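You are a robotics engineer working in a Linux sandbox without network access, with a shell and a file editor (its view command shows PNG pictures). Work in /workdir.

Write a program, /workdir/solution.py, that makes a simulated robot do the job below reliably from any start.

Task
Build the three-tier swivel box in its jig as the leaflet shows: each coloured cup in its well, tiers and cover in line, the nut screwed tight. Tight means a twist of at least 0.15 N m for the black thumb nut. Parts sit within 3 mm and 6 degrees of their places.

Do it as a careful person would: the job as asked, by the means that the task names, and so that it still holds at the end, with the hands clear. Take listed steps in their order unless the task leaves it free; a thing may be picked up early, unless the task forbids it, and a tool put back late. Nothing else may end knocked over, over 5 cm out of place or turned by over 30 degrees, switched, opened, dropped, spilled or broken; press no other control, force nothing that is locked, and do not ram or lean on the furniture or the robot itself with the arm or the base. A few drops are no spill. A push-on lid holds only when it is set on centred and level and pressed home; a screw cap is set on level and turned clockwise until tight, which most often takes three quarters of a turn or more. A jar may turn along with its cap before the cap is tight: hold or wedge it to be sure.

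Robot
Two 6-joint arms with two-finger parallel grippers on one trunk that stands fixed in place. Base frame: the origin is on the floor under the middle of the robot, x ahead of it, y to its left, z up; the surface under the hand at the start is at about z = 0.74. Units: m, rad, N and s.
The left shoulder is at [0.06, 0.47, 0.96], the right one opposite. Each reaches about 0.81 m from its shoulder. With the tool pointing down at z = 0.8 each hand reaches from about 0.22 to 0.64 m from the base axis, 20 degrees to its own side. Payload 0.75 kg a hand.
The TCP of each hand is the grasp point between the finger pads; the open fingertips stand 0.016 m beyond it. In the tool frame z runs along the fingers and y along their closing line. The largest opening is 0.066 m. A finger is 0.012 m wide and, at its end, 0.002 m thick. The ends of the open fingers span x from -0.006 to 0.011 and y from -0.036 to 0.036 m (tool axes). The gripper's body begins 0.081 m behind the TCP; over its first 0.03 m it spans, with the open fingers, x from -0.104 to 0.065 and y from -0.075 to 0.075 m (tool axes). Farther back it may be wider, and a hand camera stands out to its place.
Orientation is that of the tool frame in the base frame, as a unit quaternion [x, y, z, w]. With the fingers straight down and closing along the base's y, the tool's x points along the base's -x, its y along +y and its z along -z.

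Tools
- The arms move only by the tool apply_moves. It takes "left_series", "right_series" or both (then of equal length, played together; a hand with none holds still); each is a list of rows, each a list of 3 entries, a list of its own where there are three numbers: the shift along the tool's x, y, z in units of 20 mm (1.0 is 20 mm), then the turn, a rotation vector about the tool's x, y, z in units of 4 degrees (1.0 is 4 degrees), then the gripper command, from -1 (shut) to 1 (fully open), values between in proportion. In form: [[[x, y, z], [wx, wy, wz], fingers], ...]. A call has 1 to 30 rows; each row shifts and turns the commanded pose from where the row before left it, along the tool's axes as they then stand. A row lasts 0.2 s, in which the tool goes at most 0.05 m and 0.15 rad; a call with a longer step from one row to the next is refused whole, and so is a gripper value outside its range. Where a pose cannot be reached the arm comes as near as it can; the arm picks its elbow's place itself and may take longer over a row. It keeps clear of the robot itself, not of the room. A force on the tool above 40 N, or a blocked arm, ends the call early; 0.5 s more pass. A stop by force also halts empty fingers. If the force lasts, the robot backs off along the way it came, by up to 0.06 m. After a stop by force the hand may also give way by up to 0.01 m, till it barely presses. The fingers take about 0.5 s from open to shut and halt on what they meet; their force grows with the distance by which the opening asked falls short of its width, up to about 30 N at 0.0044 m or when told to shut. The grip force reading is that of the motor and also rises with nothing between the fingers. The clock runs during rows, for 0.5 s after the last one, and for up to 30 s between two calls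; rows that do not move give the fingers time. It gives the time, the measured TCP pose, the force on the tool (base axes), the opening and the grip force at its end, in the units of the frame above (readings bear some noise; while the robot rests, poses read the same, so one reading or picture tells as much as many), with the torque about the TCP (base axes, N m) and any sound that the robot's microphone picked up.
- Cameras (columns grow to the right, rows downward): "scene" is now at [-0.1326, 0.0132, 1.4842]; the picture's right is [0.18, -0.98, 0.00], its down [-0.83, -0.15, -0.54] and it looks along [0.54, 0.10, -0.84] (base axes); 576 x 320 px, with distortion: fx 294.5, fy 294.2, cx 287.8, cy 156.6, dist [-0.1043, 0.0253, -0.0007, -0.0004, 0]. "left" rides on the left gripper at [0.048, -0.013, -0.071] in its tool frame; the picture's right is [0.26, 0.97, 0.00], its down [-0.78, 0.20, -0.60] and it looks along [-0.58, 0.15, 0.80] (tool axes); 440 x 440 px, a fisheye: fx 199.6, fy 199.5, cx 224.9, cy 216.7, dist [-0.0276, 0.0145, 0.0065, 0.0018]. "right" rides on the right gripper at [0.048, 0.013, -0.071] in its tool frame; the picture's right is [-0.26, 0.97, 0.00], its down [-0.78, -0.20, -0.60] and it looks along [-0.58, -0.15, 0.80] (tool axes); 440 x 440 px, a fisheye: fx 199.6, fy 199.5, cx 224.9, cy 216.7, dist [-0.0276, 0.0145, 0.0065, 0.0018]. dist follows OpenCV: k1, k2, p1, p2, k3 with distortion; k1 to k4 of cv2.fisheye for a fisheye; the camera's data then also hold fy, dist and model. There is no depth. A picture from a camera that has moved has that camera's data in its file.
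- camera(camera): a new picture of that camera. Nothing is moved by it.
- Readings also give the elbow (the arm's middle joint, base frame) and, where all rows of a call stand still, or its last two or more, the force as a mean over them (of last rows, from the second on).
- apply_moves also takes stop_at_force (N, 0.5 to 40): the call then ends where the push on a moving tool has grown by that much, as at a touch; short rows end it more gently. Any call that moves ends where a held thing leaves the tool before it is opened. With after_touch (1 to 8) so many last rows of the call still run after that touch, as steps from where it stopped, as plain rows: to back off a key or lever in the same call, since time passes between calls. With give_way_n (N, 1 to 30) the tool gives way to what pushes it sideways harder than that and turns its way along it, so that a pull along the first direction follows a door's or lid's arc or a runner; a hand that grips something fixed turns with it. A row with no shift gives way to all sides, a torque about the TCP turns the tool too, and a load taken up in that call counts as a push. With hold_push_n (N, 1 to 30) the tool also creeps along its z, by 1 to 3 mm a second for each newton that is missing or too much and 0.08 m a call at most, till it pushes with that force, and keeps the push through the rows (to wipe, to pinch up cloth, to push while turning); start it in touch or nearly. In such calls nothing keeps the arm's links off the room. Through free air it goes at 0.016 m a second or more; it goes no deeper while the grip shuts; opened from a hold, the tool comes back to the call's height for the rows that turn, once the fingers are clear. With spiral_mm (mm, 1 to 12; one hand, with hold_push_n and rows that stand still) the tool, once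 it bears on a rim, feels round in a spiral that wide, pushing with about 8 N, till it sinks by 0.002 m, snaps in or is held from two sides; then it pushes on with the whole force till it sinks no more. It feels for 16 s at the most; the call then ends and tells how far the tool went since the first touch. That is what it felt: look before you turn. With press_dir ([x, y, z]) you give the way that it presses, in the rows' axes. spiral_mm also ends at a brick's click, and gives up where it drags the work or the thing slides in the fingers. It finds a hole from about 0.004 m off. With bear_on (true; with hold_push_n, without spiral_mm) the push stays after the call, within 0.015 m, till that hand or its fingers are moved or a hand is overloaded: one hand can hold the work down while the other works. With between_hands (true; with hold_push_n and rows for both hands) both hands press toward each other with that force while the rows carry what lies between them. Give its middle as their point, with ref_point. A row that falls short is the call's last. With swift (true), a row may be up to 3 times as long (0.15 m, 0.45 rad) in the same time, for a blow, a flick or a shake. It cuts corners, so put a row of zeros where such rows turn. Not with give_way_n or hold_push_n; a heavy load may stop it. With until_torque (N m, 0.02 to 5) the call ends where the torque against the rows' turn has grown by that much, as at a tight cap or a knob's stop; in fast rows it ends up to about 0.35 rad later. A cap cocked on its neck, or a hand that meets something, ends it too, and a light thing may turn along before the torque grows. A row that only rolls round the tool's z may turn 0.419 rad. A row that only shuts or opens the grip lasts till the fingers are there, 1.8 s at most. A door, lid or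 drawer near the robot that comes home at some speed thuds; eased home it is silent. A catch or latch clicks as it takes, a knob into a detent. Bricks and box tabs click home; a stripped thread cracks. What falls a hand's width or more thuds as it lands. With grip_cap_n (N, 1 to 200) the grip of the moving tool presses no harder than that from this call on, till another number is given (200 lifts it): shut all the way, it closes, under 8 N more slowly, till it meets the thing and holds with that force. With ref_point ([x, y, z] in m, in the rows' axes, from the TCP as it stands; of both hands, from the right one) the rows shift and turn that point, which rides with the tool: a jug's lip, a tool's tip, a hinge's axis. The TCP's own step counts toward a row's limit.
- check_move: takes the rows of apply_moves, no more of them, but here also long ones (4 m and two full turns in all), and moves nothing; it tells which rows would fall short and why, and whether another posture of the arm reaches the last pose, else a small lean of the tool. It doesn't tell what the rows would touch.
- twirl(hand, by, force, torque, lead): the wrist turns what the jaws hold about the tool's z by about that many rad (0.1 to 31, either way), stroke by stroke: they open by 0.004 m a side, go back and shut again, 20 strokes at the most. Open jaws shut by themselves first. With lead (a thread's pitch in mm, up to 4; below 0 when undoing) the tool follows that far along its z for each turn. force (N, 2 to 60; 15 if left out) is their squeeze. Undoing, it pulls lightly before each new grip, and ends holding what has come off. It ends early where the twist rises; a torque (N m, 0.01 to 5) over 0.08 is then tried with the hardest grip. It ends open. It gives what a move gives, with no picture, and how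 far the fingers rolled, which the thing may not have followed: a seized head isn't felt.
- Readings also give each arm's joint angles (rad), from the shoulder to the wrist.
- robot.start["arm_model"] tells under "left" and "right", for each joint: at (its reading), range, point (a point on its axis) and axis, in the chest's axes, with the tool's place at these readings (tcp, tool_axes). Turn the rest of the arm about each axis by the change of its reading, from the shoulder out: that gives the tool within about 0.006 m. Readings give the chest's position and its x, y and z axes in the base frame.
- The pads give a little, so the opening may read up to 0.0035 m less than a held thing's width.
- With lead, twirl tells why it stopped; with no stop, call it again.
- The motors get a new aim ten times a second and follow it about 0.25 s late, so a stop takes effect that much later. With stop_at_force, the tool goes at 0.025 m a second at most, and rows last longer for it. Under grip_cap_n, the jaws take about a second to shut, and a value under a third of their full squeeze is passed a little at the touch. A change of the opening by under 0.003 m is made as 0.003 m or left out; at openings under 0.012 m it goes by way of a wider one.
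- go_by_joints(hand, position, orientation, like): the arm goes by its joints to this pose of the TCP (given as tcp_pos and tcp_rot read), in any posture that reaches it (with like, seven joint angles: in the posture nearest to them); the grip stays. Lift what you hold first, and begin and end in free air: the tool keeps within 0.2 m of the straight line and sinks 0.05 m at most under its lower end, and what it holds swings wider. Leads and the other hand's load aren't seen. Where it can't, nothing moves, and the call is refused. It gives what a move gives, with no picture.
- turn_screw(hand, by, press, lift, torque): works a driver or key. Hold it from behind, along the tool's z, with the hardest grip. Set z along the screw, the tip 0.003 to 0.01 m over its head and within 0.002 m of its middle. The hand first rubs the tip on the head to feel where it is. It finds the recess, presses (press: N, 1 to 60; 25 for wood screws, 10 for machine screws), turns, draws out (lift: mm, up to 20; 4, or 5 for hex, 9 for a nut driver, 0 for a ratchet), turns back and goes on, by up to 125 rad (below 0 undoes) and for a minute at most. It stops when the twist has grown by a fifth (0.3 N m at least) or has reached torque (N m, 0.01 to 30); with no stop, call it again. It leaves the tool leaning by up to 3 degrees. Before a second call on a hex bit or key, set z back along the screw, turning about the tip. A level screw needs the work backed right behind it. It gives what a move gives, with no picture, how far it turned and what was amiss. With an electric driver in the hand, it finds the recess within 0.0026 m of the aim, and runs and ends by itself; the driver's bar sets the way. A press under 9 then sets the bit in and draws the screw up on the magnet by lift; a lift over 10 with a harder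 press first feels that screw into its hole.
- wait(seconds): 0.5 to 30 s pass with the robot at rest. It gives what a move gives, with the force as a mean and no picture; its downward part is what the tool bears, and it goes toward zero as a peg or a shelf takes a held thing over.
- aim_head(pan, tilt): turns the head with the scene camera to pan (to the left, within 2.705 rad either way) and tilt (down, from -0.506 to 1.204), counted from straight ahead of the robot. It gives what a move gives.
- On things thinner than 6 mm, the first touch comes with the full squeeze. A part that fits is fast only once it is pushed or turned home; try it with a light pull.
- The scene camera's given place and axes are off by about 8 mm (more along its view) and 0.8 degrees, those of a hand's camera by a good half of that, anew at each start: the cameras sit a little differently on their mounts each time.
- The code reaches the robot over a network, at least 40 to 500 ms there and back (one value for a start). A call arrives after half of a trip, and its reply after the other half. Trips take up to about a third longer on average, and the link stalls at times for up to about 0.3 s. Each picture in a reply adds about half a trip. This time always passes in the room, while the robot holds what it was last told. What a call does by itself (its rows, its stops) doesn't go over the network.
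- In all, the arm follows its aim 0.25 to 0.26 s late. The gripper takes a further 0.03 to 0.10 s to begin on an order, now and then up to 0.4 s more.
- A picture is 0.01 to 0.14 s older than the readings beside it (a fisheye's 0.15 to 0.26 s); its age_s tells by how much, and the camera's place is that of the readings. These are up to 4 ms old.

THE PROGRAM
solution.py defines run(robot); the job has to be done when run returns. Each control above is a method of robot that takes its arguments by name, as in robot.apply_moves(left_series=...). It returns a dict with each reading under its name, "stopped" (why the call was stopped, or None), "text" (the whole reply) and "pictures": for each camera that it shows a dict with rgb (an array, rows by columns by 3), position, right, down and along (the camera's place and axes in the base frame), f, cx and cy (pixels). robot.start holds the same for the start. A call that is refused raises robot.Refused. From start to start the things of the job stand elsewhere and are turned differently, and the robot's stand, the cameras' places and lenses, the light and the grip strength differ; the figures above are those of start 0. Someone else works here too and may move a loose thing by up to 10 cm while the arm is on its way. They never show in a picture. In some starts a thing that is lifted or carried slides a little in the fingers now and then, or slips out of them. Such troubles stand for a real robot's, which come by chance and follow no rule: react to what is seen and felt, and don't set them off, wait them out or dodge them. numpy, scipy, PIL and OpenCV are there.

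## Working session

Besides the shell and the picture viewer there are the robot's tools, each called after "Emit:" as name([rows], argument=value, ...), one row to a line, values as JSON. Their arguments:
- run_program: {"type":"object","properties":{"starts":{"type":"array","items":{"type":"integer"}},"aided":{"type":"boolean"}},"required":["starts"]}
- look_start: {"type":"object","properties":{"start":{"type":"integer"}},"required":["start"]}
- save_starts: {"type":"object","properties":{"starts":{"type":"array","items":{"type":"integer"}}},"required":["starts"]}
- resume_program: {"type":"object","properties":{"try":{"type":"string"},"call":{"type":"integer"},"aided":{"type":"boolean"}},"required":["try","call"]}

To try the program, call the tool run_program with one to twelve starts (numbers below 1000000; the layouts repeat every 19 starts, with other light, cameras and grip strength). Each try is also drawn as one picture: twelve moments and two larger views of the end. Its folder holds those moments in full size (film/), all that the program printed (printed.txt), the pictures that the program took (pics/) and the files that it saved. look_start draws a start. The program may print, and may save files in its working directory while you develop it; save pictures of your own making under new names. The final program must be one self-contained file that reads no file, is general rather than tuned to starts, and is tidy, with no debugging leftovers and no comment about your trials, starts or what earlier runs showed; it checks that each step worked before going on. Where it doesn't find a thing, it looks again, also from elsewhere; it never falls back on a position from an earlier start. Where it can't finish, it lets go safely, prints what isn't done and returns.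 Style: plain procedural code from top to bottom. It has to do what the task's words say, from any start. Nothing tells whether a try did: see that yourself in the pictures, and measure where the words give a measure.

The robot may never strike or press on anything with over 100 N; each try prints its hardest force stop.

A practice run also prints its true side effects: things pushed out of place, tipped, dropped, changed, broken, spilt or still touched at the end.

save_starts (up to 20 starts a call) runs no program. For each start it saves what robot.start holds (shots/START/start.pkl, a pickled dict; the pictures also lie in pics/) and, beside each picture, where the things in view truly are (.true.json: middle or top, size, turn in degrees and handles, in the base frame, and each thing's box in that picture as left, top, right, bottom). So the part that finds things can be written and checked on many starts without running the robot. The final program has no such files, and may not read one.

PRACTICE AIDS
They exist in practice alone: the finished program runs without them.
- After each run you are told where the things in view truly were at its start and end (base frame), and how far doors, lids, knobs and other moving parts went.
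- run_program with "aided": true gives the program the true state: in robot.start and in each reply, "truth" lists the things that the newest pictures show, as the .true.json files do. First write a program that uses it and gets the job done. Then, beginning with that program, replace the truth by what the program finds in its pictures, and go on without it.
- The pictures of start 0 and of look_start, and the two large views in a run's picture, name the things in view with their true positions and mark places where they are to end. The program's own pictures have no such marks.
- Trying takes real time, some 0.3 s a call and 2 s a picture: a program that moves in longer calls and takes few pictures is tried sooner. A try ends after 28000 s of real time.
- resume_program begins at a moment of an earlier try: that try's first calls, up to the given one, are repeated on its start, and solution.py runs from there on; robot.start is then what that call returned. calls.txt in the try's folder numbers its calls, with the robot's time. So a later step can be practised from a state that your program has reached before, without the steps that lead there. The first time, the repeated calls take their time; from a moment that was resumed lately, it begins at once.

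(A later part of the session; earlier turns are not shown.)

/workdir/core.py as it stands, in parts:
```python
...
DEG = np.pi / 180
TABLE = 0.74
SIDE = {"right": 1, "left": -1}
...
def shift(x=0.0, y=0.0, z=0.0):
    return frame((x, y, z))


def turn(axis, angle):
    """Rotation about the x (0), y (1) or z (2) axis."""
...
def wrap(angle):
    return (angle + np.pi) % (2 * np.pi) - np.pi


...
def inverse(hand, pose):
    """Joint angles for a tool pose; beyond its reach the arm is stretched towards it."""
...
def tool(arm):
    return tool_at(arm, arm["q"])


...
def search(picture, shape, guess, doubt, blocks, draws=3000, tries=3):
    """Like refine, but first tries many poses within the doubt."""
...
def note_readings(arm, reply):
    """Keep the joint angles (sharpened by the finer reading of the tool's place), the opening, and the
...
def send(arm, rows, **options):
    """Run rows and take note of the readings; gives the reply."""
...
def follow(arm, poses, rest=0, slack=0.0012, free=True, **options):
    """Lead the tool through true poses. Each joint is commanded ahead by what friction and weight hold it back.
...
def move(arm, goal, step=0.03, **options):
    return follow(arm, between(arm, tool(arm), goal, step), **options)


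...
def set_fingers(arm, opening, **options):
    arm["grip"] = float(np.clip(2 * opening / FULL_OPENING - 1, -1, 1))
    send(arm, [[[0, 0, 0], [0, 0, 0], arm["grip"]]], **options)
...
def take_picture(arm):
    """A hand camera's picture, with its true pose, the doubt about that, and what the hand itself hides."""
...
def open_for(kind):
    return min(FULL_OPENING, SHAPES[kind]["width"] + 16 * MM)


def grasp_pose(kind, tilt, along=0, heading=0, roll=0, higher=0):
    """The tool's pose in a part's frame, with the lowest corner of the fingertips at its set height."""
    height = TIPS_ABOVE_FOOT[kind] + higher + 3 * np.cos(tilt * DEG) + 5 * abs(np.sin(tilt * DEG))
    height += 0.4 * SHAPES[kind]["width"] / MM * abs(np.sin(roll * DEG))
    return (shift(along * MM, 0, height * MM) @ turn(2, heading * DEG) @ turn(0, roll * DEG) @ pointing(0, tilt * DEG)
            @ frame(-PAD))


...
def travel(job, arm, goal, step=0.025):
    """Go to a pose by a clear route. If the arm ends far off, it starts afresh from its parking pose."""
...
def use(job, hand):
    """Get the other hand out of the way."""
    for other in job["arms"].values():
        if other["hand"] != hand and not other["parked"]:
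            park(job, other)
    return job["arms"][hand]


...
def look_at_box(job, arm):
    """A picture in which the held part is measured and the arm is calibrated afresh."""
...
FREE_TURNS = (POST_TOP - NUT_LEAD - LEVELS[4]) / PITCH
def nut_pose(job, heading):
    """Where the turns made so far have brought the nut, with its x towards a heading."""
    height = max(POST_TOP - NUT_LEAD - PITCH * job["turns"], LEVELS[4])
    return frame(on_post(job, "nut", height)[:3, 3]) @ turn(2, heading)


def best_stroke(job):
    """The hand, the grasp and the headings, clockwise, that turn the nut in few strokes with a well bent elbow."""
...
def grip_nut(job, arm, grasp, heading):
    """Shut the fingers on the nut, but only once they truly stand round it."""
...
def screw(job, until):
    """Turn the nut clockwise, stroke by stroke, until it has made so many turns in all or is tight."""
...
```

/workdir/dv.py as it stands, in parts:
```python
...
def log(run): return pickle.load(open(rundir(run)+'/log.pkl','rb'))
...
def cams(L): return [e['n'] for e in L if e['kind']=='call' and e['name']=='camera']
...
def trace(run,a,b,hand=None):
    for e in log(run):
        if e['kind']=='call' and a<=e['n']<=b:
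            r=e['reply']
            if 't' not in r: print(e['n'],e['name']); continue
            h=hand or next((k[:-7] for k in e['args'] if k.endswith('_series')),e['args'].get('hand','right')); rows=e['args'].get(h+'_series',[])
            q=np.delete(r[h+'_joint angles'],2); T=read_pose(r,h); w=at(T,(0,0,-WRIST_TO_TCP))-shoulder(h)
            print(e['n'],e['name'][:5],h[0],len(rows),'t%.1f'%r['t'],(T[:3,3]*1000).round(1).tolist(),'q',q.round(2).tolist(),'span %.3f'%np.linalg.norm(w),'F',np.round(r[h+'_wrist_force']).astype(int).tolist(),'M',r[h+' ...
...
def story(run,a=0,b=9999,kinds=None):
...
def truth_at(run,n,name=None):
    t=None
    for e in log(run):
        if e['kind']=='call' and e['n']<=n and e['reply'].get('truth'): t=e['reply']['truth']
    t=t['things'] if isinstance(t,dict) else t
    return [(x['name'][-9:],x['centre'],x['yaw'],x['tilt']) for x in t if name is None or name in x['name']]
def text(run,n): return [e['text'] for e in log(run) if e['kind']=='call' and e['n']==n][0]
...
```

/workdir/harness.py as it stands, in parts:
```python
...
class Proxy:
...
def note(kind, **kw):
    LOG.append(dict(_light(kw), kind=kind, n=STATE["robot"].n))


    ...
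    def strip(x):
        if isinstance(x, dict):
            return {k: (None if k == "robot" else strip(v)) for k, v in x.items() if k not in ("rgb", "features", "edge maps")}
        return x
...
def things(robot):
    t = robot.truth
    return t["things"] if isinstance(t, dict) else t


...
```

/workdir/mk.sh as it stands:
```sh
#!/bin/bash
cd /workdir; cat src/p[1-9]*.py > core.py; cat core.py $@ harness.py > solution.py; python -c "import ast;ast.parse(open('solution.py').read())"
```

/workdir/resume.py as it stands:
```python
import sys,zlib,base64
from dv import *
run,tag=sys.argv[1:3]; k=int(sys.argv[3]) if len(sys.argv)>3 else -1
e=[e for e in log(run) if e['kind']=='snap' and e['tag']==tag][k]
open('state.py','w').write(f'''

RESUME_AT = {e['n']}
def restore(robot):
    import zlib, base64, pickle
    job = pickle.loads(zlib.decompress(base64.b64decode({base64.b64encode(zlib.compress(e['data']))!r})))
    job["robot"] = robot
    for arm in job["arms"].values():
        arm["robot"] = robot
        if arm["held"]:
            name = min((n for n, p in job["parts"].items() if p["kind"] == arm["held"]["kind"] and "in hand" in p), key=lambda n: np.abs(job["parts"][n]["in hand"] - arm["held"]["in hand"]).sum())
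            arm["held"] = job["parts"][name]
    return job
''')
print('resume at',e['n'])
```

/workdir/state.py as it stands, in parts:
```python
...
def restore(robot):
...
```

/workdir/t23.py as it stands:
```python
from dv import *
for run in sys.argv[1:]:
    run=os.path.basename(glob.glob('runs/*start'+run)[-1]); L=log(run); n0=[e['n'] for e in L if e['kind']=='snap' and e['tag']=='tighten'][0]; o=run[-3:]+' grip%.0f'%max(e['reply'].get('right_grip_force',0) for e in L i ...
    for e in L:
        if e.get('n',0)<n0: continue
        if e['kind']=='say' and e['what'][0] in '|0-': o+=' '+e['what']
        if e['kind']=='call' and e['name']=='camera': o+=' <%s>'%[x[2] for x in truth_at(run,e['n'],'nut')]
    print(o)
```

```bash
cd /workdir; cat > sm.py <<'E'
from dv import *
import re
for r in sorted(glob.glob('runs/%s*'%sys.argv[1])):
    r=r[5:]; L=log(r)
    says=[(e['n'],e['what']) for e in L if e['kind']=='say']
    F=[(np.linalg.norm(e['reply'][h+'_wrist_force']),e['n']) for e in L if e['kind']=='call' and 't' in e['reply'] for h in SIDE]
    print(r[-3:], ' '.join('%d:%s'%(n,w.strip()[:34]) for n,w in says if re.search(r'LOST|COCKED|BLOCKED|PUTBACK|ASTRAY|SLID|TIPPED|drag|missing \[.+\]',w)), '| dips',sum(w.startswith('dip') for n,w in says),'legs',sum(e['kind']=='leg' for e in L),'F%.0f@%d'%max(F))
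E
python sm.py 028; python sm.py 027 | sed 's/.*|//' | tr '\n' ';'; python -c "
from dv import *
trace('028_start277',19,28); print(text('028_start277',25)[-700:])"; python t23.py 275 276 277 279 280 281 282 283 284 | cut -c1-420
```

```text
275  | dips 8 legs 12 F37@8
276  | dips 6 legs 11 F35@23
277  | dips 8 legs 12 F31@115
279  | dips 5 legs 13 F38@25
280 83:COCKED0.70[6.3,0.4,7.7] | dips 9 legs 12 F32@31
281 88:LOST | dips 12 legs 12 F34@378
282 351:SLID[-0.1,-0.5,-1.2][0.0,3.3,-0.0] | dips 18 legs 12 F34@563
283 41:LOST | dips 7 legs 14 F32@423
284 84:LOST | dips 8 legs 13 F33@89
 dips 5 legs 12 F33@469; dips 5 legs 11 F34@379; dips 9 legs 11 F37@6; dips 5 legs 12 F33@25; dips 6 legs 14 F30@541; dips 5 legs 15 F34@31; dips 9 legs 13 F31@369; dips 8 legs 12 F32@106; dips 6 legs 14 F32@588; dips 10 legs 14 F30@584;19 camera
20 apply r 12 t44.1 [329.6, -284.0, 929.1] q [0.6, 0.01, 2.01, 0.01, 1.14, 0.63] span 0.373 F [2, 1, 5] M [-0.17, 0.28, 0.02] w 0.0659 
21 camera
22 apply r 15 t48.0 [256.7, -422.4, 1047.9] q [0.24, -0.51, 2.09, 0.0, 1.57, 0.26] span 0.353 F [-1, 2, 7] M [-0.18, 0.38, -0.04] w 0.0659 
23 apply l 24 t53.5 [437.0, 51.0, 983.8] q [0.84, 0.74, 0.68, 0.0, 1.62, -0.02] span 0.588 F [15, -17, 9] M [0.4, 0.23, 0.04] w 0.0659 
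24 camera
25 apply l 14 t57.4 [442.7, 20.0, 910.3] q [0.87, 0.93, 0.58, -0.01, 1.55, -1.24] span 0.594 F [14, -16, 6] M [0.45, 0.19, -0.02] w 0.0659 STOP
26 camera
27 apply l 15 t61.4 [418.2, 78.9, 882.9] q [0.82, 0.39, 1.78, 0.07, 0.37, -0.13] span 0.426 F [2, -4, 7] M [0.41, 0.27, -0.08] w 0.0659 
28 camera
: [0.015, 1.0, -0.002, -0.009]
right_wrist_force: [-1.2, -2.2, -3.7]
right_mean force: [-1.55, 0.84, 2.25]
right_ft_torque: [0.17, -0.3, 0.01]
right_gripper_width: 0.0659
right_grip_force: 0.0
right_joint angles: [0.236, -0.51, 0.0, 2.096, 0.002, 1.573, 0.264]
right_elbow: [-0.0321, -0.4921, 1.2511]
left joints allow a turn about the tool's z of: [1.745, -4.189]
chest position: [-0.0001, 0.0002, 0.9602]
chest axes: [[1.0, 0.0, 0.0], [0.0, 1.0, 0.0], [0.0, 0.0, 1.0]]
head pan, tilt: [-0.002, 0.899]
stops so far: 1, the hardest at 40 N
stopped in row 14 (left hand): the force on the tool passed its limit at 40 N (the readings are from after the stop); the commanded pose is now the measured one
275 grip30 <[111.0]> <[111.0]> | 5.6 <[111.0]> -0.08 -0.08 -0.01 0.07 0.07 | 5.8 <[20.0]> <[20.0]> <[20.0]> -0.01 -0.01 0.04 0.07 0.21 | 6.1 <[-67.0]> 0.22 0.24 0.20 <[-90.0]> <[-90.0]>
276 grip30 <[11.0]> <[11.0]> | 5.6 <[11.0]> <[11.0]> 0.08 0.08 0.04 0.07 0.05 0.07 0.08 0.11 0.19 0.30 0.17 0.26 | 6.2 <[168.0]> 0.19 0.32 0.28 <[163.0]> <[163.0]>
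277 grip29 <[-153.0]> <[-153.0]> | 5.6 <[-153.0]> -0.01 0.10 0.09 0.05 0.09 0.04 0.07 | 5.9 <[83.0]> 0.03 0.13 0.20 0.19 0.20 0.29 0.25 | 6.2 <[6.0]> 0.21 <[6.0]> <[6.0]>
279 grip34 <[-47.0]> <[-47.0]> | 5.6 <[-47.0]> 0.09 0.10 0.04 0.08 0.10 0.02 0.13 0.15 0.18 0.25 0.30 0.22 | 6.2 <[108.0]> 0.32 <[107.0]> <[107.0]>
280 grip34 <[147.0]> <[147.0]> | 5.6 <[147.0]> 0.06 0.08 0.04 0.07 0.11 0.05 0.09 0.13 0.16 0.35 0.21 0.19 | 6.2 <[-57.0]> 0.12 0.21 0.29 <[-61.0]> <[-61.0]>
281 grip30 <[-54.0]> <[-54.0]> | 5.6 <[-54.0]> 0.08 0.03 0.09 0.03 0.04 0.02 0.08 0.12 0.11 0.23 0.26 0.37 | 6.2 <[100.0]> 0.28 <[98.0]> <[98.0]>
282 grip34 <[69.0]> <[69.0]> | 5.5 <[69.0]> 0.09 0.05 0.04 0.02 0.06 -0.04 0.09 | 5.9 <[-60.0]> 0.03 0.07 0.15 0.21 0.13 0.21 0.16 | 6.2 <[-148.0]> 0.23 0.11 0.10 0.11 0.20 0.16 0.15 | 6.6 <[-151.0]> 0.19 0.08 0.13 0.12 0.22 <[-152.0]> <[-152.0]>
283 grip25 <[145.0]> <[145.0]> | 5.6 <[145.0]> 0.09 0.02 0.11 0.06 0.06 0.06 0.13 0.09 0.17 0.24 0.08 0.20 | 6.2 <[-53.0]> 0.19 0.21 0.28 <[-59.0]> <[-59.0]>
284 grip22 <[141.0]> <[141.0]> | 5.6 <[141.0]> <[141.0]> 0.05 0.06 0.08 0.08 0.05 0.02 0.12 0.07 0.18 0.20 0.21 0.21 | 6.2 <[-56.0]> 0.19 0.30 <[-58.0]> <[-58.0]>
```

```bash
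cd /workdir; python - <<'E'
from dv import *
for r in sorted(glob.glob('runs/0[12]*')):
    r=r[5:]
    if not os.path.exists('runs/'+r+'/log.pkl') or int(r[:3])<15: continue
    L=log(r); name=None
    for i,e in enumerate(L):
        if e['kind']=='leg': name=e['name']; n0=e['n']; leg=e['leg']
        if e['kind']=='say' and e['what']=='LOST':
            c=[x for x in L[:i] if x['kind']=='call' and 't' in x['reply']][-1]; h=leg['hand']; rep=c['reply']
            shut=[x for x in L[:i] if x['kind']=='call' and x['n']>n0 and x['args'].get(h+'_series') and x['args'][h+'_series'][0][2]==-1]
            nxt=[x for x in L[i:] if x['kind']=='leg']
            d=np.hypot(*(nxt[0]['leg']['from']-leg['from'])[:2,3])*1000 if nxt else -1
            print(r,e['n'],name,'z%.0f'%((rep[h+'_tcp_pos'][2]-TABLE)*1000),'w',rep[h+'_gripper_width'],'SLIP dt %.1f'%(rep['t']-shut[0]['reply']['t']) if shut else 'moved', 'shift %.0f'%d, 'calls',nxt[0]['n']-e['n'] if nxt else None)
E
```

```text
019_start209 61 yellow cup z64 w 0.049 moved shift 64 calls 5
019_start213 137 green cup z65 w 0.0488 moved shift 75 calls 5
019_start220 86 pale tier z120 w 0.0 SLIP dt 3.9 shift 17 calls 5
019_start220 196 dark tier z160 w 0.066 SLIP dt 27.0 shift -1 calls None
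020_start229 183 blue cup z66 w 0.0488 moved shift 59 calls 5
020_start231 80 pale tier z68 w 0.0661 moved shift 58 calls 4
020_start238 178 blue cup z50 w 0.0484 moved shift 96 calls 5
020_start238 218 purple cup z132 w 0.0402 SLIP dt 17.9 shift -1 calls None
020_start246 42 red cup z63 w 0.049 moved shift 65 calls 5
022_start249 205 dark tier z149 w 0.0 SLIP dt 5.3 shift 43 calls 4
022_start251 286 cover z113 w 0.066 SLIP dt 44.2 shift 80 calls 4
022_start251 301 cover z28 w 0.0 SLIP dt 0.0 shift 3 calls 6
022_start251 312 cover z21 w 0.066 moved shift 2 calls 22
022_start251 339 cover z80 w 0.066 moved shift 0 calls 22
022_start251 365 cover z80 w 0.066 moved shift 0 calls 20
022_start251 390 cover z203 w 0.066 moved shift 0 calls 22
022_start251 417 cover z220 w 0.066 moved shift 31 calls 18
022_start251 452 cover z324 w 0.0 SLIP dt 0.0 shift 22 calls 6
022_start251 474 cover z440 w 0.0 SLIP dt 0.0 shift 12 calls 4
022_start251 494 cover z225 w 0.0 SLIP dt 0.0 shift 50 calls 23
022_start251 522 cover z400 w 0.066 moved shift -1 calls None
022_start255 124 collar z25 w 0.0118 SLIP dt 0.0 shift 1 calls 7
022_start255 142 collar z27 w 0.0115 SLIP dt 0.0 shift 0 calls 7
022_start255 160 collar z26 w 0.0118 SLIP dt 0.0 shift 255 calls 2
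022_start255 165 pale tier z71 w 0.0658 moved shift 93 calls 4
022_start256 120 green cup z70 w 0.0488 moved shift 91 calls 5
022_start258 89 pale tier z71 w 0.066 moved shift 69 calls 4
022_start259 199 dark tier z46 w 0.0 SLIP dt 2.2 shift 1 calls 4
022_start264 196 dark tier z69 w 0.0661 moved shift 28 calls 4
027_start270 206 blue cup z64 w 0.0492 moved shift 78 calls 5
027_start271 193 dark tier z43 w 0.0 SLIP dt 2.6 shift 3 calls 4
027_start271 200 dark tier z71 w 0.066 moved shift 71 calls 4
027_start272 267 cover z43 w 0.0 SLIP dt 1.9 shift 2 calls 4
028_start281 88 pale tier z68 w 0.0659 moved shift 90 calls 4
028_start283 41 red cup z67 w 0.049 moved shift 96 calls 5
028_start284 84 pale tier z75 w 0.0584 moved shift 44 calls 4
```

```bash
cd /workdir; python - <<'E'
from dv import *
for r in sorted(glob.glob('runs/02[78]*')):
    r=r[5:]; L=log(r); o=r[-3:]; cur=None; cnt={}
    for e in L:
        if e['kind']=='leg': cur=e['name']
        if e['kind']=='lined' and 'cup' not in cur: cnt[cur]=cnt.get(cur,0)+1
    print(o,list(cnt.values()),end=' | ')
print()
story('028_start282',100,420,('leg','say','lined'))
E
```

```text
266 [1, 1, 1, 1, 1] | 267 [1, 1, 1, 1, 1] | 268 [1, 1, 1, 1, 1] | 269 [1, 1, 1, 1, 1] | 270 [1, 1, 1, 2, 1] | 271 [1, 1, 1, 1, 1] | 272 [1, 1, 1, 2, 1] | 273 [1, 1, 4, 1, 1] | 274 [1, 1, 1, 1, 1] | 278 [1, 1, 4, 1, 1] | 275 [3, 1, 1, 1, 1] | 276 [1, 1, 1, 1, 1] | 277 [1, 1, 2, 1, 1] | 279 [1, 1, 1, 1, 1] | 280 [2, 1, 2, 1, 1] | 281 [4, 1, 1, 1, 1] | 282 [2, 2, 4, 2, 1] | 283 [1, 1, 1, 1, 1] | 284 [1, 1, 1, 1, 1] | 
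 dip0.9/[2.6,4.3,-1.4] dip0.6/[6.8,4.8,-1.1] L@109[0.3,0.2,0.4] dip6.6/[0.5,0.7,-3.7] dip8.6/[-0.2,1.3,-9.1] seat0.79[-0.2,0.3,0.4],1.7
122 green cup l  t0 c0.1: L@138[0.6,-0.5,12.3] home0.89[-1.3,1.6,0.3]
142 orange cup l  t6 c0.1: L@162[-1.4,0.7,5.4] home0.87[0.2,-0.6,0.9]
166 dark tier l STAGE t0 c2.3:
181 dark tier l  t-18 c2.0: L@199[0.2,0.4,3.2] dip0.4/[1.4,5.0,-0.7] L@205[0.1,-0.1,6.0] dip1.9/[2.3,1.1,-2.0] dip11.0/[0.6,0.4,-11.1] seat0.75[0.4,0.4,-0.7],1.2
217 blue cup l  t0 c0.1: L@234[0.5,-0.7,12.1] home0.85[0.1,0.6,0.9]
238 purple cup l  t6 c0.4: L@255[0.3,-0.6,8.7] home0.86[-1.3,-0.8,0.6]
259 cover r  t30 c2.3: L@282[0.3,0.5,2.4] dip-0.0/[-2.9,-1.9,-0.5] L@294[0.4,0.0,4.0] dip0.0/[-2.9,0.8,-0.2] L@304[-0.3,-0.2,5.0] dip0.1/[-3.3,-0.1,-0.4] L@315[0.4,0.0,4.4] dip4.6/[0.8,-0.7,-4.8] dip6.6/[0.8,0.1,-6.8] seat0.89[-0.5,-0.5,0.5],2.0
324 collar r  t30 c5.4: L@345[-1.5,-0.8,3.3] dip0.8/[-3.1,-2.1,-0.8] dip0.9/[-4.1,-1.6,-1.1] SLID[-0.1,-0.5,-1.2][0.0,3.3,-0.0] L@357[-0.2,0.4,2.1] dip3.1/[-1.2,-0.6,-3.2] dip4.9/[-1.1,-0.8,-4.9] dip8.0/[-0.9,-1.9,-8.2] seat0.81[-0.1,-0.1,-1.0],-168.8
367 nut l  t18 c0.9: L@388[0.4,-0.1,3.5] dip3.1/[0.5,1.7,-3.6] seat0.86[0.9,0.7,-0.7],41.3 
screw l t18 130 | 0.0 -0.04 0.04 -0.05 | 0.4 -0.04 0.04 0.06 | 0.7
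```

```bash
cd /workdir; cp -r src src_v028; cat > final.sh <<'E'
#!/bin/bash
cd /workdir; cat src/p[1-9]*.py | sed '/# dbg$/d' > final.py; python lint.py
E
cat > lint.py <<'E'
import ast,re,builtins
s=open('final.py').read(); t=ast.parse(s)
top={n.name for n in t.body if isinstance(n,ast.FunctionDef)}
consts={x.id for n in t.body if isinstance(n,ast.Assign) for tt in n.targets for x in ast.walk(tt) if isinstance(x,ast.Name)}
imports={a.asname or a.name for n in t.body if isinstance(n,(ast.Import,ast.ImportFrom)) for a in n.names}
loads={x.id for x in ast.walk(t) if isinstance(x,ast.Name) and isinstance(x.ctx,ast.Load)}
print('unused',(top|consts|imports)-loads-{'run'})
for f in t.body:
    if isinstance(f,ast.FunctionDef):
        st={x.id for x in ast.walk(f) if isinstance(x,ast.Name) and isinstance(x.ctx,ast.Store)}|{a.arg for x in ast.walk(f) if isinstance(x,ast.arguments) for a in x.args+([x.kwarg] if x.kwarg else [])}
        ld={x.id for x in ast.walk(f) if isinstance(x,ast.Name) and isinstance(x.ctx,ast.Load)}
        sh=st&(top|consts|set(dir(builtins))-{'_'}); un=st-ld-{'_'}; nd=ld-st-top-consts-imports-set(dir(builtins))
        if sh or un or nd: print(f.name,'shadow',sh or '','unused',un or '','undefined',nd or '')
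L=s.split('\n')
print('long',[(i+1,len(l)) for i,l in enumerate(L) if len(l)>120],'lines',len(L))
for i,l in enumerate(L):
    if re.match(r'(def |# ----)',l) and i>2 and (L[i-1] or L[i-2]) and not L[i-2].startswith('#') and not L[i-1].startswith('#'): print('spacing',i+1,l[:50])
if '\n\n\n\n' in s: print('3 blank lines')
print('no doc',[f.name for f in t.body if isinstance(f,ast.FunctionDef) and not ast.get_docstring(f)])
E
chmod +x final.sh; ./final.sh
```

```text
unused {'read_pose'}
gap shadow {'between'} unused  undefined 
note_readings shadow {'miss'} unused  undefined 
fit_mount shadow {'carry'} unused  undefined 
doubt_at shadow {'carry'} unused  undefined 
patches shadow {'least'} unused  undefined 
spot_parts shadow {'least'} unused  undefined 
sight_part shadow {'least'} unused  undefined 
best_stroke shadow {'least'} unused  undefined 
stroke shadow  unused {'twists'} undefined 
run shadow  unused  undefined {'trouble'}
long [(239, 123), (401, 123), (999, 121), (1080, 122)] lines 1879
spacing 600 # ------------------------------------------------
spacing 818 # ------------------------------------------------
no doc ['frame', 'shift', 'inv', 'at', 'wrap', 'yaw_of', 'lean_of', 'upright', 'apart', 'shoulder', 'tool', 'line', 'ring', 'rim', 'uprights', 'corners', 'lathe', 'jig_shape', 'slab_shape', 'in_view', 'given_pose', 'read_pose', 'new_arm', 'go_by_joints', 'move', 'set_fingers', 'place_picture', 'cells', 'footprint', 'disc', 'unlike_table', 'colour_at', 'hand_cloud', 'part_cloud', 'lift_needed', 'open_for', 'cheapest', 'least', 'parking_pose', 'park', 'holds', 'pick', 'release', 'hole_of', 'run']
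```

```bash
cd /workdir; cat > t28.py <<'E'
from dv import *
rows=[]
for r in sorted(sum((glob.glob('runs/%s*'%a) for a in sys.argv[1:]),[])):
    r=r[5:]; L=log(r)
    s=[e['n'] for e in L if e['kind']=='snap' and e['tag']=='fasten']
    if not s: continue
    c=cams(L); y=lambda n:[x for x in truth_at(r,n,'nut')]
    first=[y(n) for n in c if n>=s[0] and y(n)][0][0]; last=[y(n) for n in c if y(n)][-1][0]
    hand=[e['what'].split()[1] for e in L if e['kind']=='say' and 'screw' in e['what']][-1]; h={'l':'left','r':'right'}[hand]
    g=max(e['reply'].get(h+'_grip_force',0) for e in L if e['kind']=='call' and e['n']>s[0])
    tw=[float(e['what']) for e in L if e['kind']=='say' and e['what'][0] in '0-' and e['n']>s[0]]
    rows.append((g,r[-3:],(first[2]-last[2])%360,first[1][2],last[1][2],np.mean(tw[:18]),sorted(tw)[-3:],[e['what'].strip() for e in L if e['kind']=='say' and 'screw' in e['what']][-1]))
for x in sorted(rows): print('g%.0f %s past %.0f z %.4f %.4f base %.2f top %s %s'%x)
E
python t28.py 027 028
```

```text
g22 284 past 35 z 0.8510 0.8450 base 0.05 top [0.21, 0.21, 0.3] screw r t0 240
g23 272 past 116 z 0.8510 0.8450 base 0.00 top [0.21, 0.22, 0.25] screw r t18 135
g24 278 past 42 z 0.8510 0.8450 base -0.01 top [0.25, 0.27, 0.3] screw r t30 100
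g25 267 past 42 z 0.8510 0.8450 base 0.07 top [0.26, 0.31, 0.32] screw r t0 240
g25 283 past 40 z 0.8510 0.8450 base 0.06 top [0.21, 0.24, 0.28] screw r t0 240
g26 269 past 35 z 0.8510 0.8450 base 0.06 top [0.24, 0.28, 0.33] screw r t0 240
g29 277 past 48 z 0.8510 0.8450 base 0.01 top [0.21, 0.25, 0.29] screw r t18 125
g30 275 past 50 z 0.8510 0.8450 base -0.04 top [0.21, 0.22, 0.24] screw r t24 90
g30 281 past 44 z 0.8510 0.8450 base 0.04 top [0.26, 0.28, 0.37] screw r t0 240
g30 276 past 46 z 0.8510 0.8450 base 0.06 top [0.28, 0.3, 0.32] screw r t0 240
g33 274 past 53 z 0.8510 0.8450 base 0.01 top [0.22, 0.22, 0.24] screw r t18 140
g34 266 past 43 z 0.8510 0.8450 base 0.04 top [0.2, 0.24, 0.33] screw r t6 180
g34 279 past 42 z 0.8510 0.8450 base 0.07 top [0.25, 0.3, 0.32] screw r t0 240
g34 271 past 217 z 0.8510 0.8450 base 0.02 top [0.25, 0.28, 0.33] screw r t6 175
g34 280 past 46 z 0.8510 0.8450 base 0.06 top [0.21, 0.29, 0.35] screw r t0 240
g34 282 past 50 z 0.8510 0.8450 base 0.02 top [0.21, 0.22, 0.23] screw l t18 130
g34 268 past 58 z 0.8510 0.8450 base 0.01 top [0.22, 0.3, 0.3] screw r t24 90
g34 270 past 58 z 0.8510 0.8450 base -0.09 top [0.23, 0.24, 0.28] screw r t36 80
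g34 273 past 46 z 0.8510 0.8450 base 0.06 top [0.27, 0.27, 0.29] screw r t0 240
```

```bash
cd /workdir; python resume.py 028_start284 tighten -1; cat > x2.py <<'E'


def run(robot):
    job = restore(robot)
    hand, grasp, start, end = best_stroke(job)
    arm = use(job, hand)
    set_fingers(arm, open_for("nut"))
    travel(job, arm, shift(z=0.02) @ nut_pose(job, start) @ grasp)
    look_at_box(job, arm)
    move(arm, nut_pose(job, start) @ grasp, 0.005, rest=2)
    grip_nut(job, arm, grasp, start)
    yaw = lambda: [t["yaw"] for t in things(robot) if "nut" in t["name"]][0]
    y0, heading, out = yaw(), start, []
    for step in [40, 40, 30, 10, 10, 10] + [4] * 24:
        poses = []
        n = int(np.ceil(step * DEG / 0.12))
        for _ in range(n):
            heading -= step * DEG / n
            job["turns"] += step / n / 360
            poses.append(nut_pose(job, heading) @ grasp)
        follow(arm, poses, rest=3, free=False)
        tw = [arm["twist"]]
        for _ in range(3):
            note_readings(arm, robot.wait(seconds=0.5)); tw.append(arm["twist"])
        robot.camera(camera=hand)
        out.append("%.0f/%.0f:%.2f" % ((start - heading) / DEG, (y0 - yaw()) % 360, np.mean(tw)))
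    print(y0, " ".join(out))
E
./mk.sh state.py x2.py; python -c "
from dv import *
r='028_start284'; L=log(r); s=[e['n'] for e in L if e['kind']=='snap' and e['tag']=='fasten'][0]
print([truth_at(r,n,'nut') for n in cams(L) if n>=s][0])"
```

```text
resume at 468
[('thumb nut', [0.399, -0.07, 0.851], -23.0, 0)]
```

Emit:
resume_program(try="028_start284", call=468, aided=true)

```text
start 284: the program ran to its end; ended at 1030 s after 164 calls; force stops 0; side effects: sb knob is still touched; picture: runs/029_start284/film.png
truly, at the start (base frame, m): pale tier middle [0.483, -0.011, 0.751], turned -90.0 degrees; dark tier middle [0.546, -0.325, 0.751], turned -92.0 degrees; swivel cover middle [0.318, -0.294, 0.746], turned 171.0 degrees; little lacquered cup middle [0.317, -0.088, 0.748], turned 171.0 degrees; little lacquered cup middle [0.254, 0.029, 0.748], turned -100.0 degrees; little lacquered cup middle [0.425, 0.319, 0.748], turned -124.0 degrees; little lacquered cup middle [0.307, 0.21, 0.748], turned 29.0 degrees; little lacquered cup middle [0.233, -0.046, 0.748], turned -126.0 degrees; little lacquered cup middle [0.4, 0.154, 0.748], turned -16.0 degrees; brass collar middle [0.392, -0.187, 0.744], turned 153.0 degrees; black thumb nut middle [0.33, 0.145, 0.752], turned -58.0 degrees; bottom tier middle [0.4, -0.02, 0.793], turned -90.0 degrees; leaflet middle [0.63, 0.006, 0.873], turned -88.0 degrees; grooved post middle [0.45, -0.512, 0.797], turned -90.0 degrees
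truly, at the end (base frame, m): pale tier middle [0.4, -0.021, 0.779], turned -91.0 degrees; dark tier middle [0.4, -0.021, 0.801], turned -90.0 degrees; swivel cover middle [0.4, -0.021, 0.819], turned -90.0 degrees; little lacquered cup middle [0.399, 0.016, 0.757], turned 168.0 degrees; little lacquered cup middle [0.399, -0.03, 0.757], turned 174.0 degrees; little lacquered cup middle [0.4, 0.016, 0.78], turned -104.0 degrees; little lacquered cup middle [0.399, -0.031, 0.779], turned 56.0 degrees; little lacquered cup middle [0.399, 0.016, 0.802], turned 7.0 degrees; little lacquered cup middle [0.399, -0.031, 0.802], turned -36.0 degrees; brass collar middle [0.399, -0.071, 0.829], turned 171.0 degrees; black thumb nut middle [0.399, -0.07, 0.845], turned -56.0 degrees; bottom tier middle [0.4, -0.02, 0.793], turned -91.0 degrees; leaflet middle [0.63, 0.006, 0.873], turned -88.0 degrees; grooved post middle [0.45, -0.512, 0.797], turned -90.0 degrees
141.0 40/39:0.06 80/79:0.09 110/110:0.04 120/119:0.10 130/130:0.10 140/140:0.02 144/144:0.02 148/148:0.08 152/152:0.04 156/156:0.13 160/160:0.11 164/164:0.11 168/167:0.04 172/172:0.06 176/175:0.08 180/179:0.12 184/182:0.09 188/183:0.13 192/183:0.12 196/183:0.05 200/184:0.16 204/186:0.09 208/189:0.15 212/192:0.11 216/195:0.20 220/196:0.11 224/196:0.11 228/197:0.08 232/196:0.09 236/197:0.11
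calls 632 t 1029.2 cpu 4
```

```bash
cd /workdir; python resume.py 028_start280 tighten -1; cat > x2.py <<'E'


def run(robot):
    job = restore(robot)
    hand, grasp, start, end = best_stroke(job)
    arm = use(job, hand)
    set_fingers(arm, open_for("nut"))
    travel(job, arm, shift(z=0.02) @ nut_pose(job, start) @ grasp)
    look_at_box(job, arm)
    move(arm, nut_pose(job, start) @ grasp, 0.005, rest=2)
    grip_nut(job, arm, grasp, start)
    yaw = lambda: [t["yaw"] for t in things(robot) if "nut" in t["name"]][0]
    y0, heading, out = yaw(), start, []
    for step in [40, 40, 30, 10] + [3] * 36:
        poses = []
        n = int(np.ceil(step * DEG / 0.12))
        for _ in range(n):
            heading -= step * DEG / n
            job["turns"] += step / n / 360
            poses.append(nut_pose(job, heading) @ grasp)
        follow(arm, poses, rest=3, free=False)
        tw = [arm["twist"]]
        for _ in range(2):
            note_readings(arm, robot.wait(seconds=0.5)); tw.append(arm["twist"])
        take_picture(arm)
        lag = wrap(inverse(hand, arm["command"]) - arm["q"])[5]
        note("tw", hand=(start - heading) / DEG, nut=(y0 - yaw()) % 360, y0=y0, tw=tw, lag=lag, w=arm["opening"])
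E
./mk.sh state.py x2.py; cat > t29.py <<'E'
from dv import *
r0,r=sys.argv[1:3]; L=log(r0); s=[e['n'] for e in L if e['kind']=='snap' and e['tag']=='fasten'][0]
y=[t for t in (truth_at(r0,n,'nut') for n in cams(L) if n>=s) if t][0][0][2]
for e in log(r):
    if e['kind']=='tw':
        off=(y-e['y0'])%360-360
        print('%4.0f %4.0f lag %5.1f w %.1f'%(e['hand']+off,e['nut']+off,e['lag']*1000,e['w']*1000),np.round(e['tw'],2))
E
```

```text
resume at 488
```

Emit:
resume_program(try="028_start280", call=488, aided=true)

```text
start 280: the program ran to its end; ended at 1156 s after 171 calls; force stops 0; side effects: sb knob is still touched; picture: runs/030_start280/film.png
truly, at the start (base frame, m): pale tier middle [0.323, -0.109, 0.751], turned -176.0 degrees; dark tier middle [0.565, -0.403, 0.751], turned -81.0 degrees; swivel cover middle [0.361, -0.383, 0.746], turned -31.0 degrees; little lacquered cup middle [0.43, -0.255, 0.748], turned 143.0 degrees; little lacquered cup middle [0.262, 0.024, 0.748], turned 4.0 degrees; little lacquered cup middle [0.411, 0.203, 0.748], turned 88.0 degrees; little lacquered cup middle [0.271, 0.134, 0.748], turned -31.0 degrees; little lacquered cup middle [0.375, 0.034, 0.748], turned 62.0 degrees; little lacquered cup middle [0.508, 0.118, 0.748], turned -5.0 degrees; brass collar middle [0.55, -0.147, 0.744], turned 84.0 degrees; black thumb nut middle [0.309, -0.271, 0.752], turned -15.0 degrees; bottom tier middle [0.45, -0.12, 0.793], turned -90.0 degrees; leaflet middle [0.698, -0.102, 0.873], turned -91.0 degrees
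truly, at the end (base frame, m): pale tier middle [0.45, -0.119, 0.78], turned -90.0 degrees; dark tier middle [0.45, -0.118, 0.803], turned -90.0 degrees; swivel cover middle [0.45, -0.118, 0.82], turned -90.0 degrees; brass collar middle [0.45, -0.168, 0.831], turned 100.0 degrees; black thumb nut middle [0.45, -0.168, 0.847], turned -59.0 degrees; bottom tier middle [0.45, -0.119, 0.794], turned -90.0 degrees; leaflet middle [0.698, -0.102, 0.873], turned -91.0 degrees; grooved post middle [0.5, -0.612, 0.797], turned -90.0 degrees
calls 659 t 1155.7 cpu 3
```

```bash
cd /workdir; python t29.py 028_start280 030
```

```text
-121 -122 lag   3.2 w 25.5 [0.08 0.09 0.07]
 -81  -81 lag   4.6 w 25.5 [0.11 0.07 0.09]
 -51  -51 lag   8.2 w 25.5 [0.12 0.1  0.11]
 -41  -41 lag   5.0 w 25.5 [0.04 0.02 0.05]
 -38  -38 lag   3.6 w 25.5 [-0.    0.06  0.04]
 -35  -35 lag   3.3 w 25.5 [0.01 0.03 0.04]
 -32  -32 lag   8.7 w 25.5 [0.1  0.08 0.1 ]
 -29  -29 lag   1.7 w 25.5 [0.07 0.06 0.06]
 -26  -26 lag   8.7 w 25.5 [0.08 0.09 0.06]
 -23  -23 lag   2.6 w 25.5 [ 0.08  0.05 -0.01]
 -20  -20 lag   5.2 w 25.5 [0.11 0.1  0.1 ]
 -17  -17 lag   2.1 w 25.5 [0.09 0.05 0.02]
 -14  -14 lag   8.6 w 25.5 [0.13 0.12 0.1 ]
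 -11  -11 lag   8.9 w 25.5 [0.09 0.03 0.11]
  -8   -8 lag   6.4 w 25.5 [0.11 0.15 0.13]
  -5   -5 lag   3.9 w 25.5 [0.08 0.07 0.09]
  -2   -2 lag   5.7 w 25.5 [0.09 0.03 0.09]
   1    1 lag   6.7 w 25.5 [0.12 0.14 0.12]
   4    4 lag   7.5 w 25.5 [0.1  0.08 0.11]
   7    7 lag   8.0 w 25.5 [0.18 0.15 0.16]
  10   10 lag   2.2 w 25.5 [0.09 0.08 0.09]
  13   13 lag   9.0 w 25.5 [0.21 0.13 0.18]
  16   16 lag   2.3 w 25.5 [0.1  0.14 0.11]
  19   19 lag   8.3 w 25.5 [0.2  0.2  0.12]
  22   22 lag   7.6 w 25.5 [0.16 0.11 0.09]
  25   25 lag   7.0 w 25.5 [0.26 0.16 0.09]
  28   27 lag   8.9 w 25.5 [0.24 0.19 0.14]
  31   30 lag  11.7 w 25.5 [0.27 0.15 0.15]
  34   33 lag  16.4 w 25.5 [0.31 0.22 0.19]
  37   35 lag  10.5 w 25.5 [0.3  0.19 0.18]
  40   38 lag   9.6 w 25.6 [0.31 0.2  0.19]
  43   40 lag  13.5 w 25.6 [0.3  0.22 0.23]
  46   42 lag   7.1 w 25.6 [0.29 0.21 0.13]
  49   43 lag  14.2 w 25.6 [0.31 0.22 0.21]
  52   43 lag  10.9 w 25.8 [0.32 0.23 0.25]
  55   44 lag   8.8 w 25.8 [0.33 0.23 0.22]
  58   44 lag   6.1 w 25.8 [0.27 0.23 0.21]
  61   44 lag  -1.4 w 25.6 [ 0.05  0.03 -0.01]
  64   44 lag   8.0 w 25.6 [0.16 0.16 0.1 ]
  67   44 lag   4.9 w 25.5 [0.2  0.15 0.1 ]
```

```bash
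cd /workdir; python resume.py 028_start284 tighten -1; cat > x2.py <<'E'


def run(robot):
    job = restore(robot)
    job["twists"] = []
    screw(job, FREE_TURNS + 3)
    hand, grasp, start, end = best_stroke(job)
    arm = use(job, hand)
    start -= 60 * DEG
    def past():
        take_picture(arm)
        return (-23 - [t["yaw"] for t in things(robot) if "nut" in t["name"]][0]) % 360
    def trial(label, grasp, rate, total=60, rep=2):
        res = []
        for k in range(rep):
            s = start - 7 * k * DEG
            set_fingers(arm, open_for("nut"))
            move(arm, shift(z=0.02) @ nut_pose(job, s) @ grasp, 0.01, rest=2)
            move(arm, nut_pose(job, s) @ grasp, 0.005, rest=2)
            ok = grip_nut(job, arm, grasp, s)
            w = arm["opening"]
            n = int(np.ceil(total * DEG / rate))
            if rate > 0.2:
                rows = [[[0, 0, 0], [0, 0, rate / (4 * DEG)], -1]] * n
                arm["command"] = arm["command"] @ turn(2, rate * n)
                send(arm, rows)
            else:
                follow(arm, [nut_pose(job, s - total * DEG * (i + 1) / n) @ grasp for i in range(n)], rest=1, free=False)
            set_fingers(arm, open_for("nut"))
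            res.append((ok, round(w * 1000, 1), past()))
        print(label, res)
    print("start", past())
    trial("slow", grasp, 0.04)
    trial("normal", grasp, 0.12)
    trial("fast", grasp, 0.41, 90)
    trial("deep", grasp_pose("nut", 0, higher=-5), 0.12)
    trial("off+4", shift(0.004) @ grasp, 0.12)
    trial("off-4", shift(-0.004) @ grasp, 0.12)
    trial("tilt24", grasp_pose("nut", 24), 0.12)
    trial("tilt42", grasp_pose("nut", 42), 0.12)
    move(arm, shift(z=0.04) @ tool(arm), 0.012, rest=2)
E
./mk.sh state.py x2.py
```

```text
resume at 468
```

Emit:
resume_program(try="028_start284", call=468, aided=true)

```text
start 284: the program ran to its end; ended at 1169 s after 220 calls; force stops 0; side effects: none; picture: runs/031_start284/film.png
truly, at the start (base frame, m): pale tier middle [0.483, -0.011, 0.751], turned -90.0 degrees; dark tier middle [0.546, -0.325, 0.751], turned -92.0 degrees; swivel cover middle [0.318, -0.294, 0.746], turned 171.0 degrees; little lacquered cup middle [0.317, -0.088, 0.748], turned 171.0 degrees; little lacquered cup middle [0.254, 0.029, 0.748], turned -100.0 degrees; little lacquered cup middle [0.425, 0.319, 0.748], turned -124.0 degrees; little lacquered cup middle [0.307, 0.21, 0.748], turned 29.0 degrees; little lacquered cup middle [0.233, -0.046, 0.748], turned -126.0 degrees; little lacquered cup middle [0.4, 0.154, 0.748], turned -16.0 degrees; brass collar middle [0.392, -0.187, 0.744], turned 153.0 degrees; black thumb nut middle [0.33, 0.145, 0.752], turned -58.0 degrees; bottom tier middle [0.4, -0.02, 0.793], turned -90.0 degrees; leaflet middle [0.63, 0.006, 0.873], turned -88.0 degrees; grooved post middle [0.45, -0.512, 0.797], turned -90.0 degrees
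truly, at the end (base frame, m): pale tier middle [0.4, -0.02, 0.778], turned -90.0 degrees; dark tier middle [0.4, -0.02, 0.801], turned -89.0 degrees; swivel cover middle [0.4, -0.02, 0.819], turned -89.0 degrees; brass collar middle [0.4, -0.071, 0.829], turned 171.0 degrees; black thumb nut middle [0.4, -0.07, 0.845], turned -67.0 degrees; bottom tier middle [0.4, -0.02, 0.793], turned -90.0 degrees; leaflet middle [0.63, 0.006, 0.873], turned -88.0 degrees; grooved post middle [0.45, -0.512, 0.797], turned -90.0 degrees
start 36.0
slow [(True, 25.7, 37.0), (True, 25.7, 39.0)]
normal [(True, 25.7, 39.0), (True, 25.7, 40.0)]
fast [(True, 25.7, 41.0), (True, 25.7, 41.0)]
deep [(True, 25.7, 42.0), (True, 25.7, 42.0)]
off+4 [(True, 25.7, 42.0), (True, 25.7, 43.0)]
off-4 [(True, 25.7, 42.0), (True, 25.7, 43.0)]
tilt24 [(True, 26.1, 44.0), (True, 25.7, 44.0)]
tilt42 [(True, 26.1, 44.0), (True, 25.7, 44.0)]
calls 688 t 1169.3 cpu 8
```

```bash
cd /workdir; python resume.py 028_start280 tighten -1; cat > x2.py <<'E'


def run(robot):
    job = restore(robot)
    hand, grasp, start, end = best_stroke(job)
    arm = use(job, hand)
    set_fingers(arm, open_for("nut"))
    travel(job, arm, shift(z=0.02) @ nut_pose(job, start) @ grasp)
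    look_at_box(job, arm)
    move(arm, nut_pose(job, start) @ grasp, 0.005, rest=2)
    grip_nut(job, arm, grasp, start)
    def past():
        take_picture(arm)
        return (-15 - [t["yaw"] for t in things(robot) if "nut" in t["name"]][0] + 180) % 360 - 180
    def roll(deg, n, **k):
        r = robot.apply_moves(**{hand + "_series": [[[0, 0, 0], [0, 0, deg / n / 4], -1]] * n}, **k)
        note_readings(arm, r)
        return r
    print("start", past())
    for t in (0.04, 0.08, 0.12, 0.15, 0.18, 0.08, 0.15):
        p = past()
        roll(-15 - p, 28)
        p = past()
        r = roll(66, 30, until_torque=t)
        print(t, p, past(), round(arm["twist"], 2), str(r["stopped"])[:110])
        roll(-60, 12)
    set_fingers(arm, open_for("nut"))
E
./mk.sh state.py x2.py; python -c "
from dv import *
r='028_start280'; L=log(r); s=[e['n'] for e in L if e['kind']=='snap' and e['tag']=='fasten'][0]
print([truth_at(r,n,'nut') for n in cams(L) if n>=s][0])"
```

```text
resume at 488
[('thumb nut', [0.451, -0.17, 0.851], -15.0, 0)]
```

Emit:
resume_program(try="028_start280", call=488, aided=true)

```text
start 280: the program ran to its end; ended at 1111 s after 60 calls; force stops 0; side effects: none; picture: runs/032_start280/film.png
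truly, at the start (base frame, m): pale tier middle [0.323, -0.109, 0.751], turned -176.0 degrees; dark tier middle [0.565, -0.403, 0.751], turned -81.0 degrees; swivel cover middle [0.361, -0.383, 0.746], turned -31.0 degrees; little lacquered cup middle [0.43, -0.255, 0.748], turned 143.0 degrees; little lacquered cup middle [0.262, 0.024, 0.748], turned 4.0 degrees; little lacquered cup middle [0.411, 0.203, 0.748], turned 88.0 degrees; little lacquered cup middle [0.271, 0.134, 0.748], turned -31.0 degrees; little lacquered cup middle [0.375, 0.034, 0.748], turned 62.0 degrees; little lacquered cup middle [0.508, 0.118, 0.748], turned -5.0 degrees; brass collar middle [0.55, -0.147, 0.744], turned 84.0 degrees; black thumb nut middle [0.309, -0.271, 0.752], turned -15.0 degrees; bottom tier middle [0.45, -0.12, 0.793], turned -90.0 degrees; leaflet middle [0.698, -0.102, 0.873], turned -91.0 degrees
truly, at the end (base frame, m): pale tier middle [0.45, -0.12, 0.778], turned -90.0 degrees; dark tier middle [0.45, -0.121, 0.801], turned -90.0 degrees; swivel cover middle [0.45, -0.121, 0.819], turned -90.0 degrees; brass collar middle [0.45, -0.171, 0.829], turned 101.0 degrees; black thumb nut middle [0.45, -0.171, 0.845], turned 18.0 degrees; bottom tier middle [0.45, -0.121, 0.793], turned -90.0 degrees; leaflet middle [0.698, -0.102, 0.873], turned -91.0 degrees; grooved post middle [0.5, -0.612, 0.797], turned -90.0 degrees
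start -162.0
!! 509 stopped in row 11 (right hand): the torque grew by the amount asked; t []
0.04 -15.0 4.0 -0.16 stopped in row 11 (right hand): the torque grew by the amount asked; the commanded pose is now the measured on
!! 515 stopped in row 23 (right hand): the torque grew by the amount asked; t []
0.08 -16.0 30.0 -0.16 stopped in row 23 (right hand): the torque grew by the amount asked; the commanded pose is now the measured on
!! 521 stopped in row 22 (right hand): the torque grew by the amount asked; t []
0.12 -16.0 28.0 -0.17 stopped in row 22 (right hand): the torque grew by the amount asked; the commanded pose is now the measured on
!! 527 stopped in row 26 (right hand): the torque grew by the amount asked; t []
0.15 -17.0 35.0 -0.03 stopped in row 26 (right hand): the torque grew by the amount asked; the commanded pose is now the measured on
!! 533 stopped in row 23 (right hand): the torque grew by the amount asked; t []
0.18 -15.0 29.0 -0.04 stopped in row 23 (right hand): the torque grew by the amount asked; the commanded pose is now the measured on
!! 539 stopped in row 20 (right hand): the torque grew by the amount asked; t []
0.08 -16.0 24.0 -0.06 stopped in row 20 (right hand): the torque grew by the amount asked; the commanded pose is now the measured on
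!! 545 stopped in row 22 (right hand): the torque grew by the amount asked; t []
0.15 -16.0 27.0 -0.12 stopped in row 22 (right hand): the torque grew by the amount asked; the commanded pose is now the measured on
calls 548 t 1111.2 cpu 2
```

```bash
cd /workdir; python - <<'E'
from dv import *
import re
o=[]
for r in sorted(glob.glob('runs/02[0278]*')):
    r=r[5:]; L=log(r); s=[e['n'] for e in L if e['kind']=='snap' and e['tag']=='fasten']
    if not s: continue
    o.append(r[-3:]+' '+' '.join(re.sub(r'\[.*,(.*)\].*',r':\1',e['what'][4:]) for e in L if e['kind']=='say' and e['what'].startswith('seat') and e['n']>s[0])+' L'+','.join(e['what'][4:8] for e in L if e['kind']=='say' and e['what'].startswith('line')))
print('\n'.join(o))
E
```

```text
229 0.85:-0.2 0.86:-0.1 L0.84,0.90,0.83,0.86,0.90,0.83
231 0.86:-0.8 0.84:-0.9 L0.88,0.89,0.84,0.83,0.88,0.81
237 0.79:-1.1 0.84:-0.6 L0.84,0.90,0.78,0.79,0.89,0.76
241 0.88:0.3 0.87:0.7 L0.81,0.89,0.80,0.88,0.88,0.78
242 0.89:-0.8 0.85:-0.5 L0.84,0.88,0.82,0.86,0.89,0.82
243 0.87:-0.4 0.77:-0.8 L0.85,0.89,0.83,0.86,0.89,0.82
245 0.82:-2.1 0.78:-1.8 L0.68,0.88,0.81,0.67,0.85,0.80
249 0.80:-0.9 0.78:-0.5 L0.76,0.87,0.78,0.78,0.90,0.82
252 0.85:-1.8 0.85:-1.4 L0.65,0.87,0.76
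256 0.84:-1.4 0.81:-1.3 L0.86,0.90,0.82,0.79,0.88,0.81
257 0.87:-0.5 0.84:-0.2 L0.86,0.90,0.82,0.87,0.89,0.82
258 0.85:-1.0 0.83:-0.3 L0.87,0.90,0.86,0.85,0.90,0.84
259 0.64:0.8 0.75:-1.1 L0.85,0.89,0.84
264 0.89:0.1 0.85:-0.0 L0.72,0.89,0.83,0.86,0.91,0.84
265 0.84:-1.1 0.82:-0.9 L0.80,0.89,0.81,0.81,0.88,0.80
266 0.87:-1.2 0.87:-0.7 L0.78,0.89,0.85,0.88,0.90,0.83
267 0.87:-0.8 0.83:-0.7 L0.84,0.90,0.80,0.84,0.90,0.80
268 0.85:-1.2 0.82:-0.7 L0.86,0.90,0.82,0.80,0.88,0.81
269 0.85:-1.3 0.84:-0.7 L0.84,0.90,0.83,0.81,0.89,0.82
270 0.83:-0.8 0.82:-0.6 L0.85,0.90,0.85,0.85,0.89,0.82
271 0.86:0.4 0.86:-0.8 L0.83,0.90,0.84,0.87,0.89,0.84
272 0.84:0.3 0.84:0.6 L0.88,0.90,0.84,0.87,0.90,0.84
273 0.85:-2.0 0.82:-0.7 L0.71,0.87,0.82,0.73,0.87,0.81
274 0.80:-1.4 0.81:-0.6 L0.83,0.88,0.82,0.81,0.88,0.82
278 0.86:-0.3 0.85:-0.4 L0.86,0.88,0.84,0.82,0.88,0.82
275 0.79:-0.5 0.84:-1.0 L0.81,0.90,0.82,0.86,0.90,0.84
276 0.87:-0.1 0.86:-0.1 L0.88,0.90,0.81,0.88,0.90,0.83
277 0.84:-1.0 0.88:-0.4 L0.82,0.87,0.79,0.85,0.89,0.82
279 0.87:-0.3 0.86:-0.3 L0.76,0.89,0.82,0.81,0.90,0.82
280 0.84:-1.6 0.84:-1.1 L0.84,0.89,0.82,0.75,0.87,0.80
281 0.87:0.0 0.84:0.0 L0.87,0.90,0.82,0.87,0.90,0.82
282 0.84:-1.1 0.85:-0.3 L0.84,0.90,0.82,0.86,0.90,0.81
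283 0.86:-1.6 0.85:-1.4 L0.82,0.88,0.84,0.80,0.89,0.82
284 0.87:-0.8 0.85:-0.7 L0.84,0.89,0.82,0.84,0.89,0.81
```

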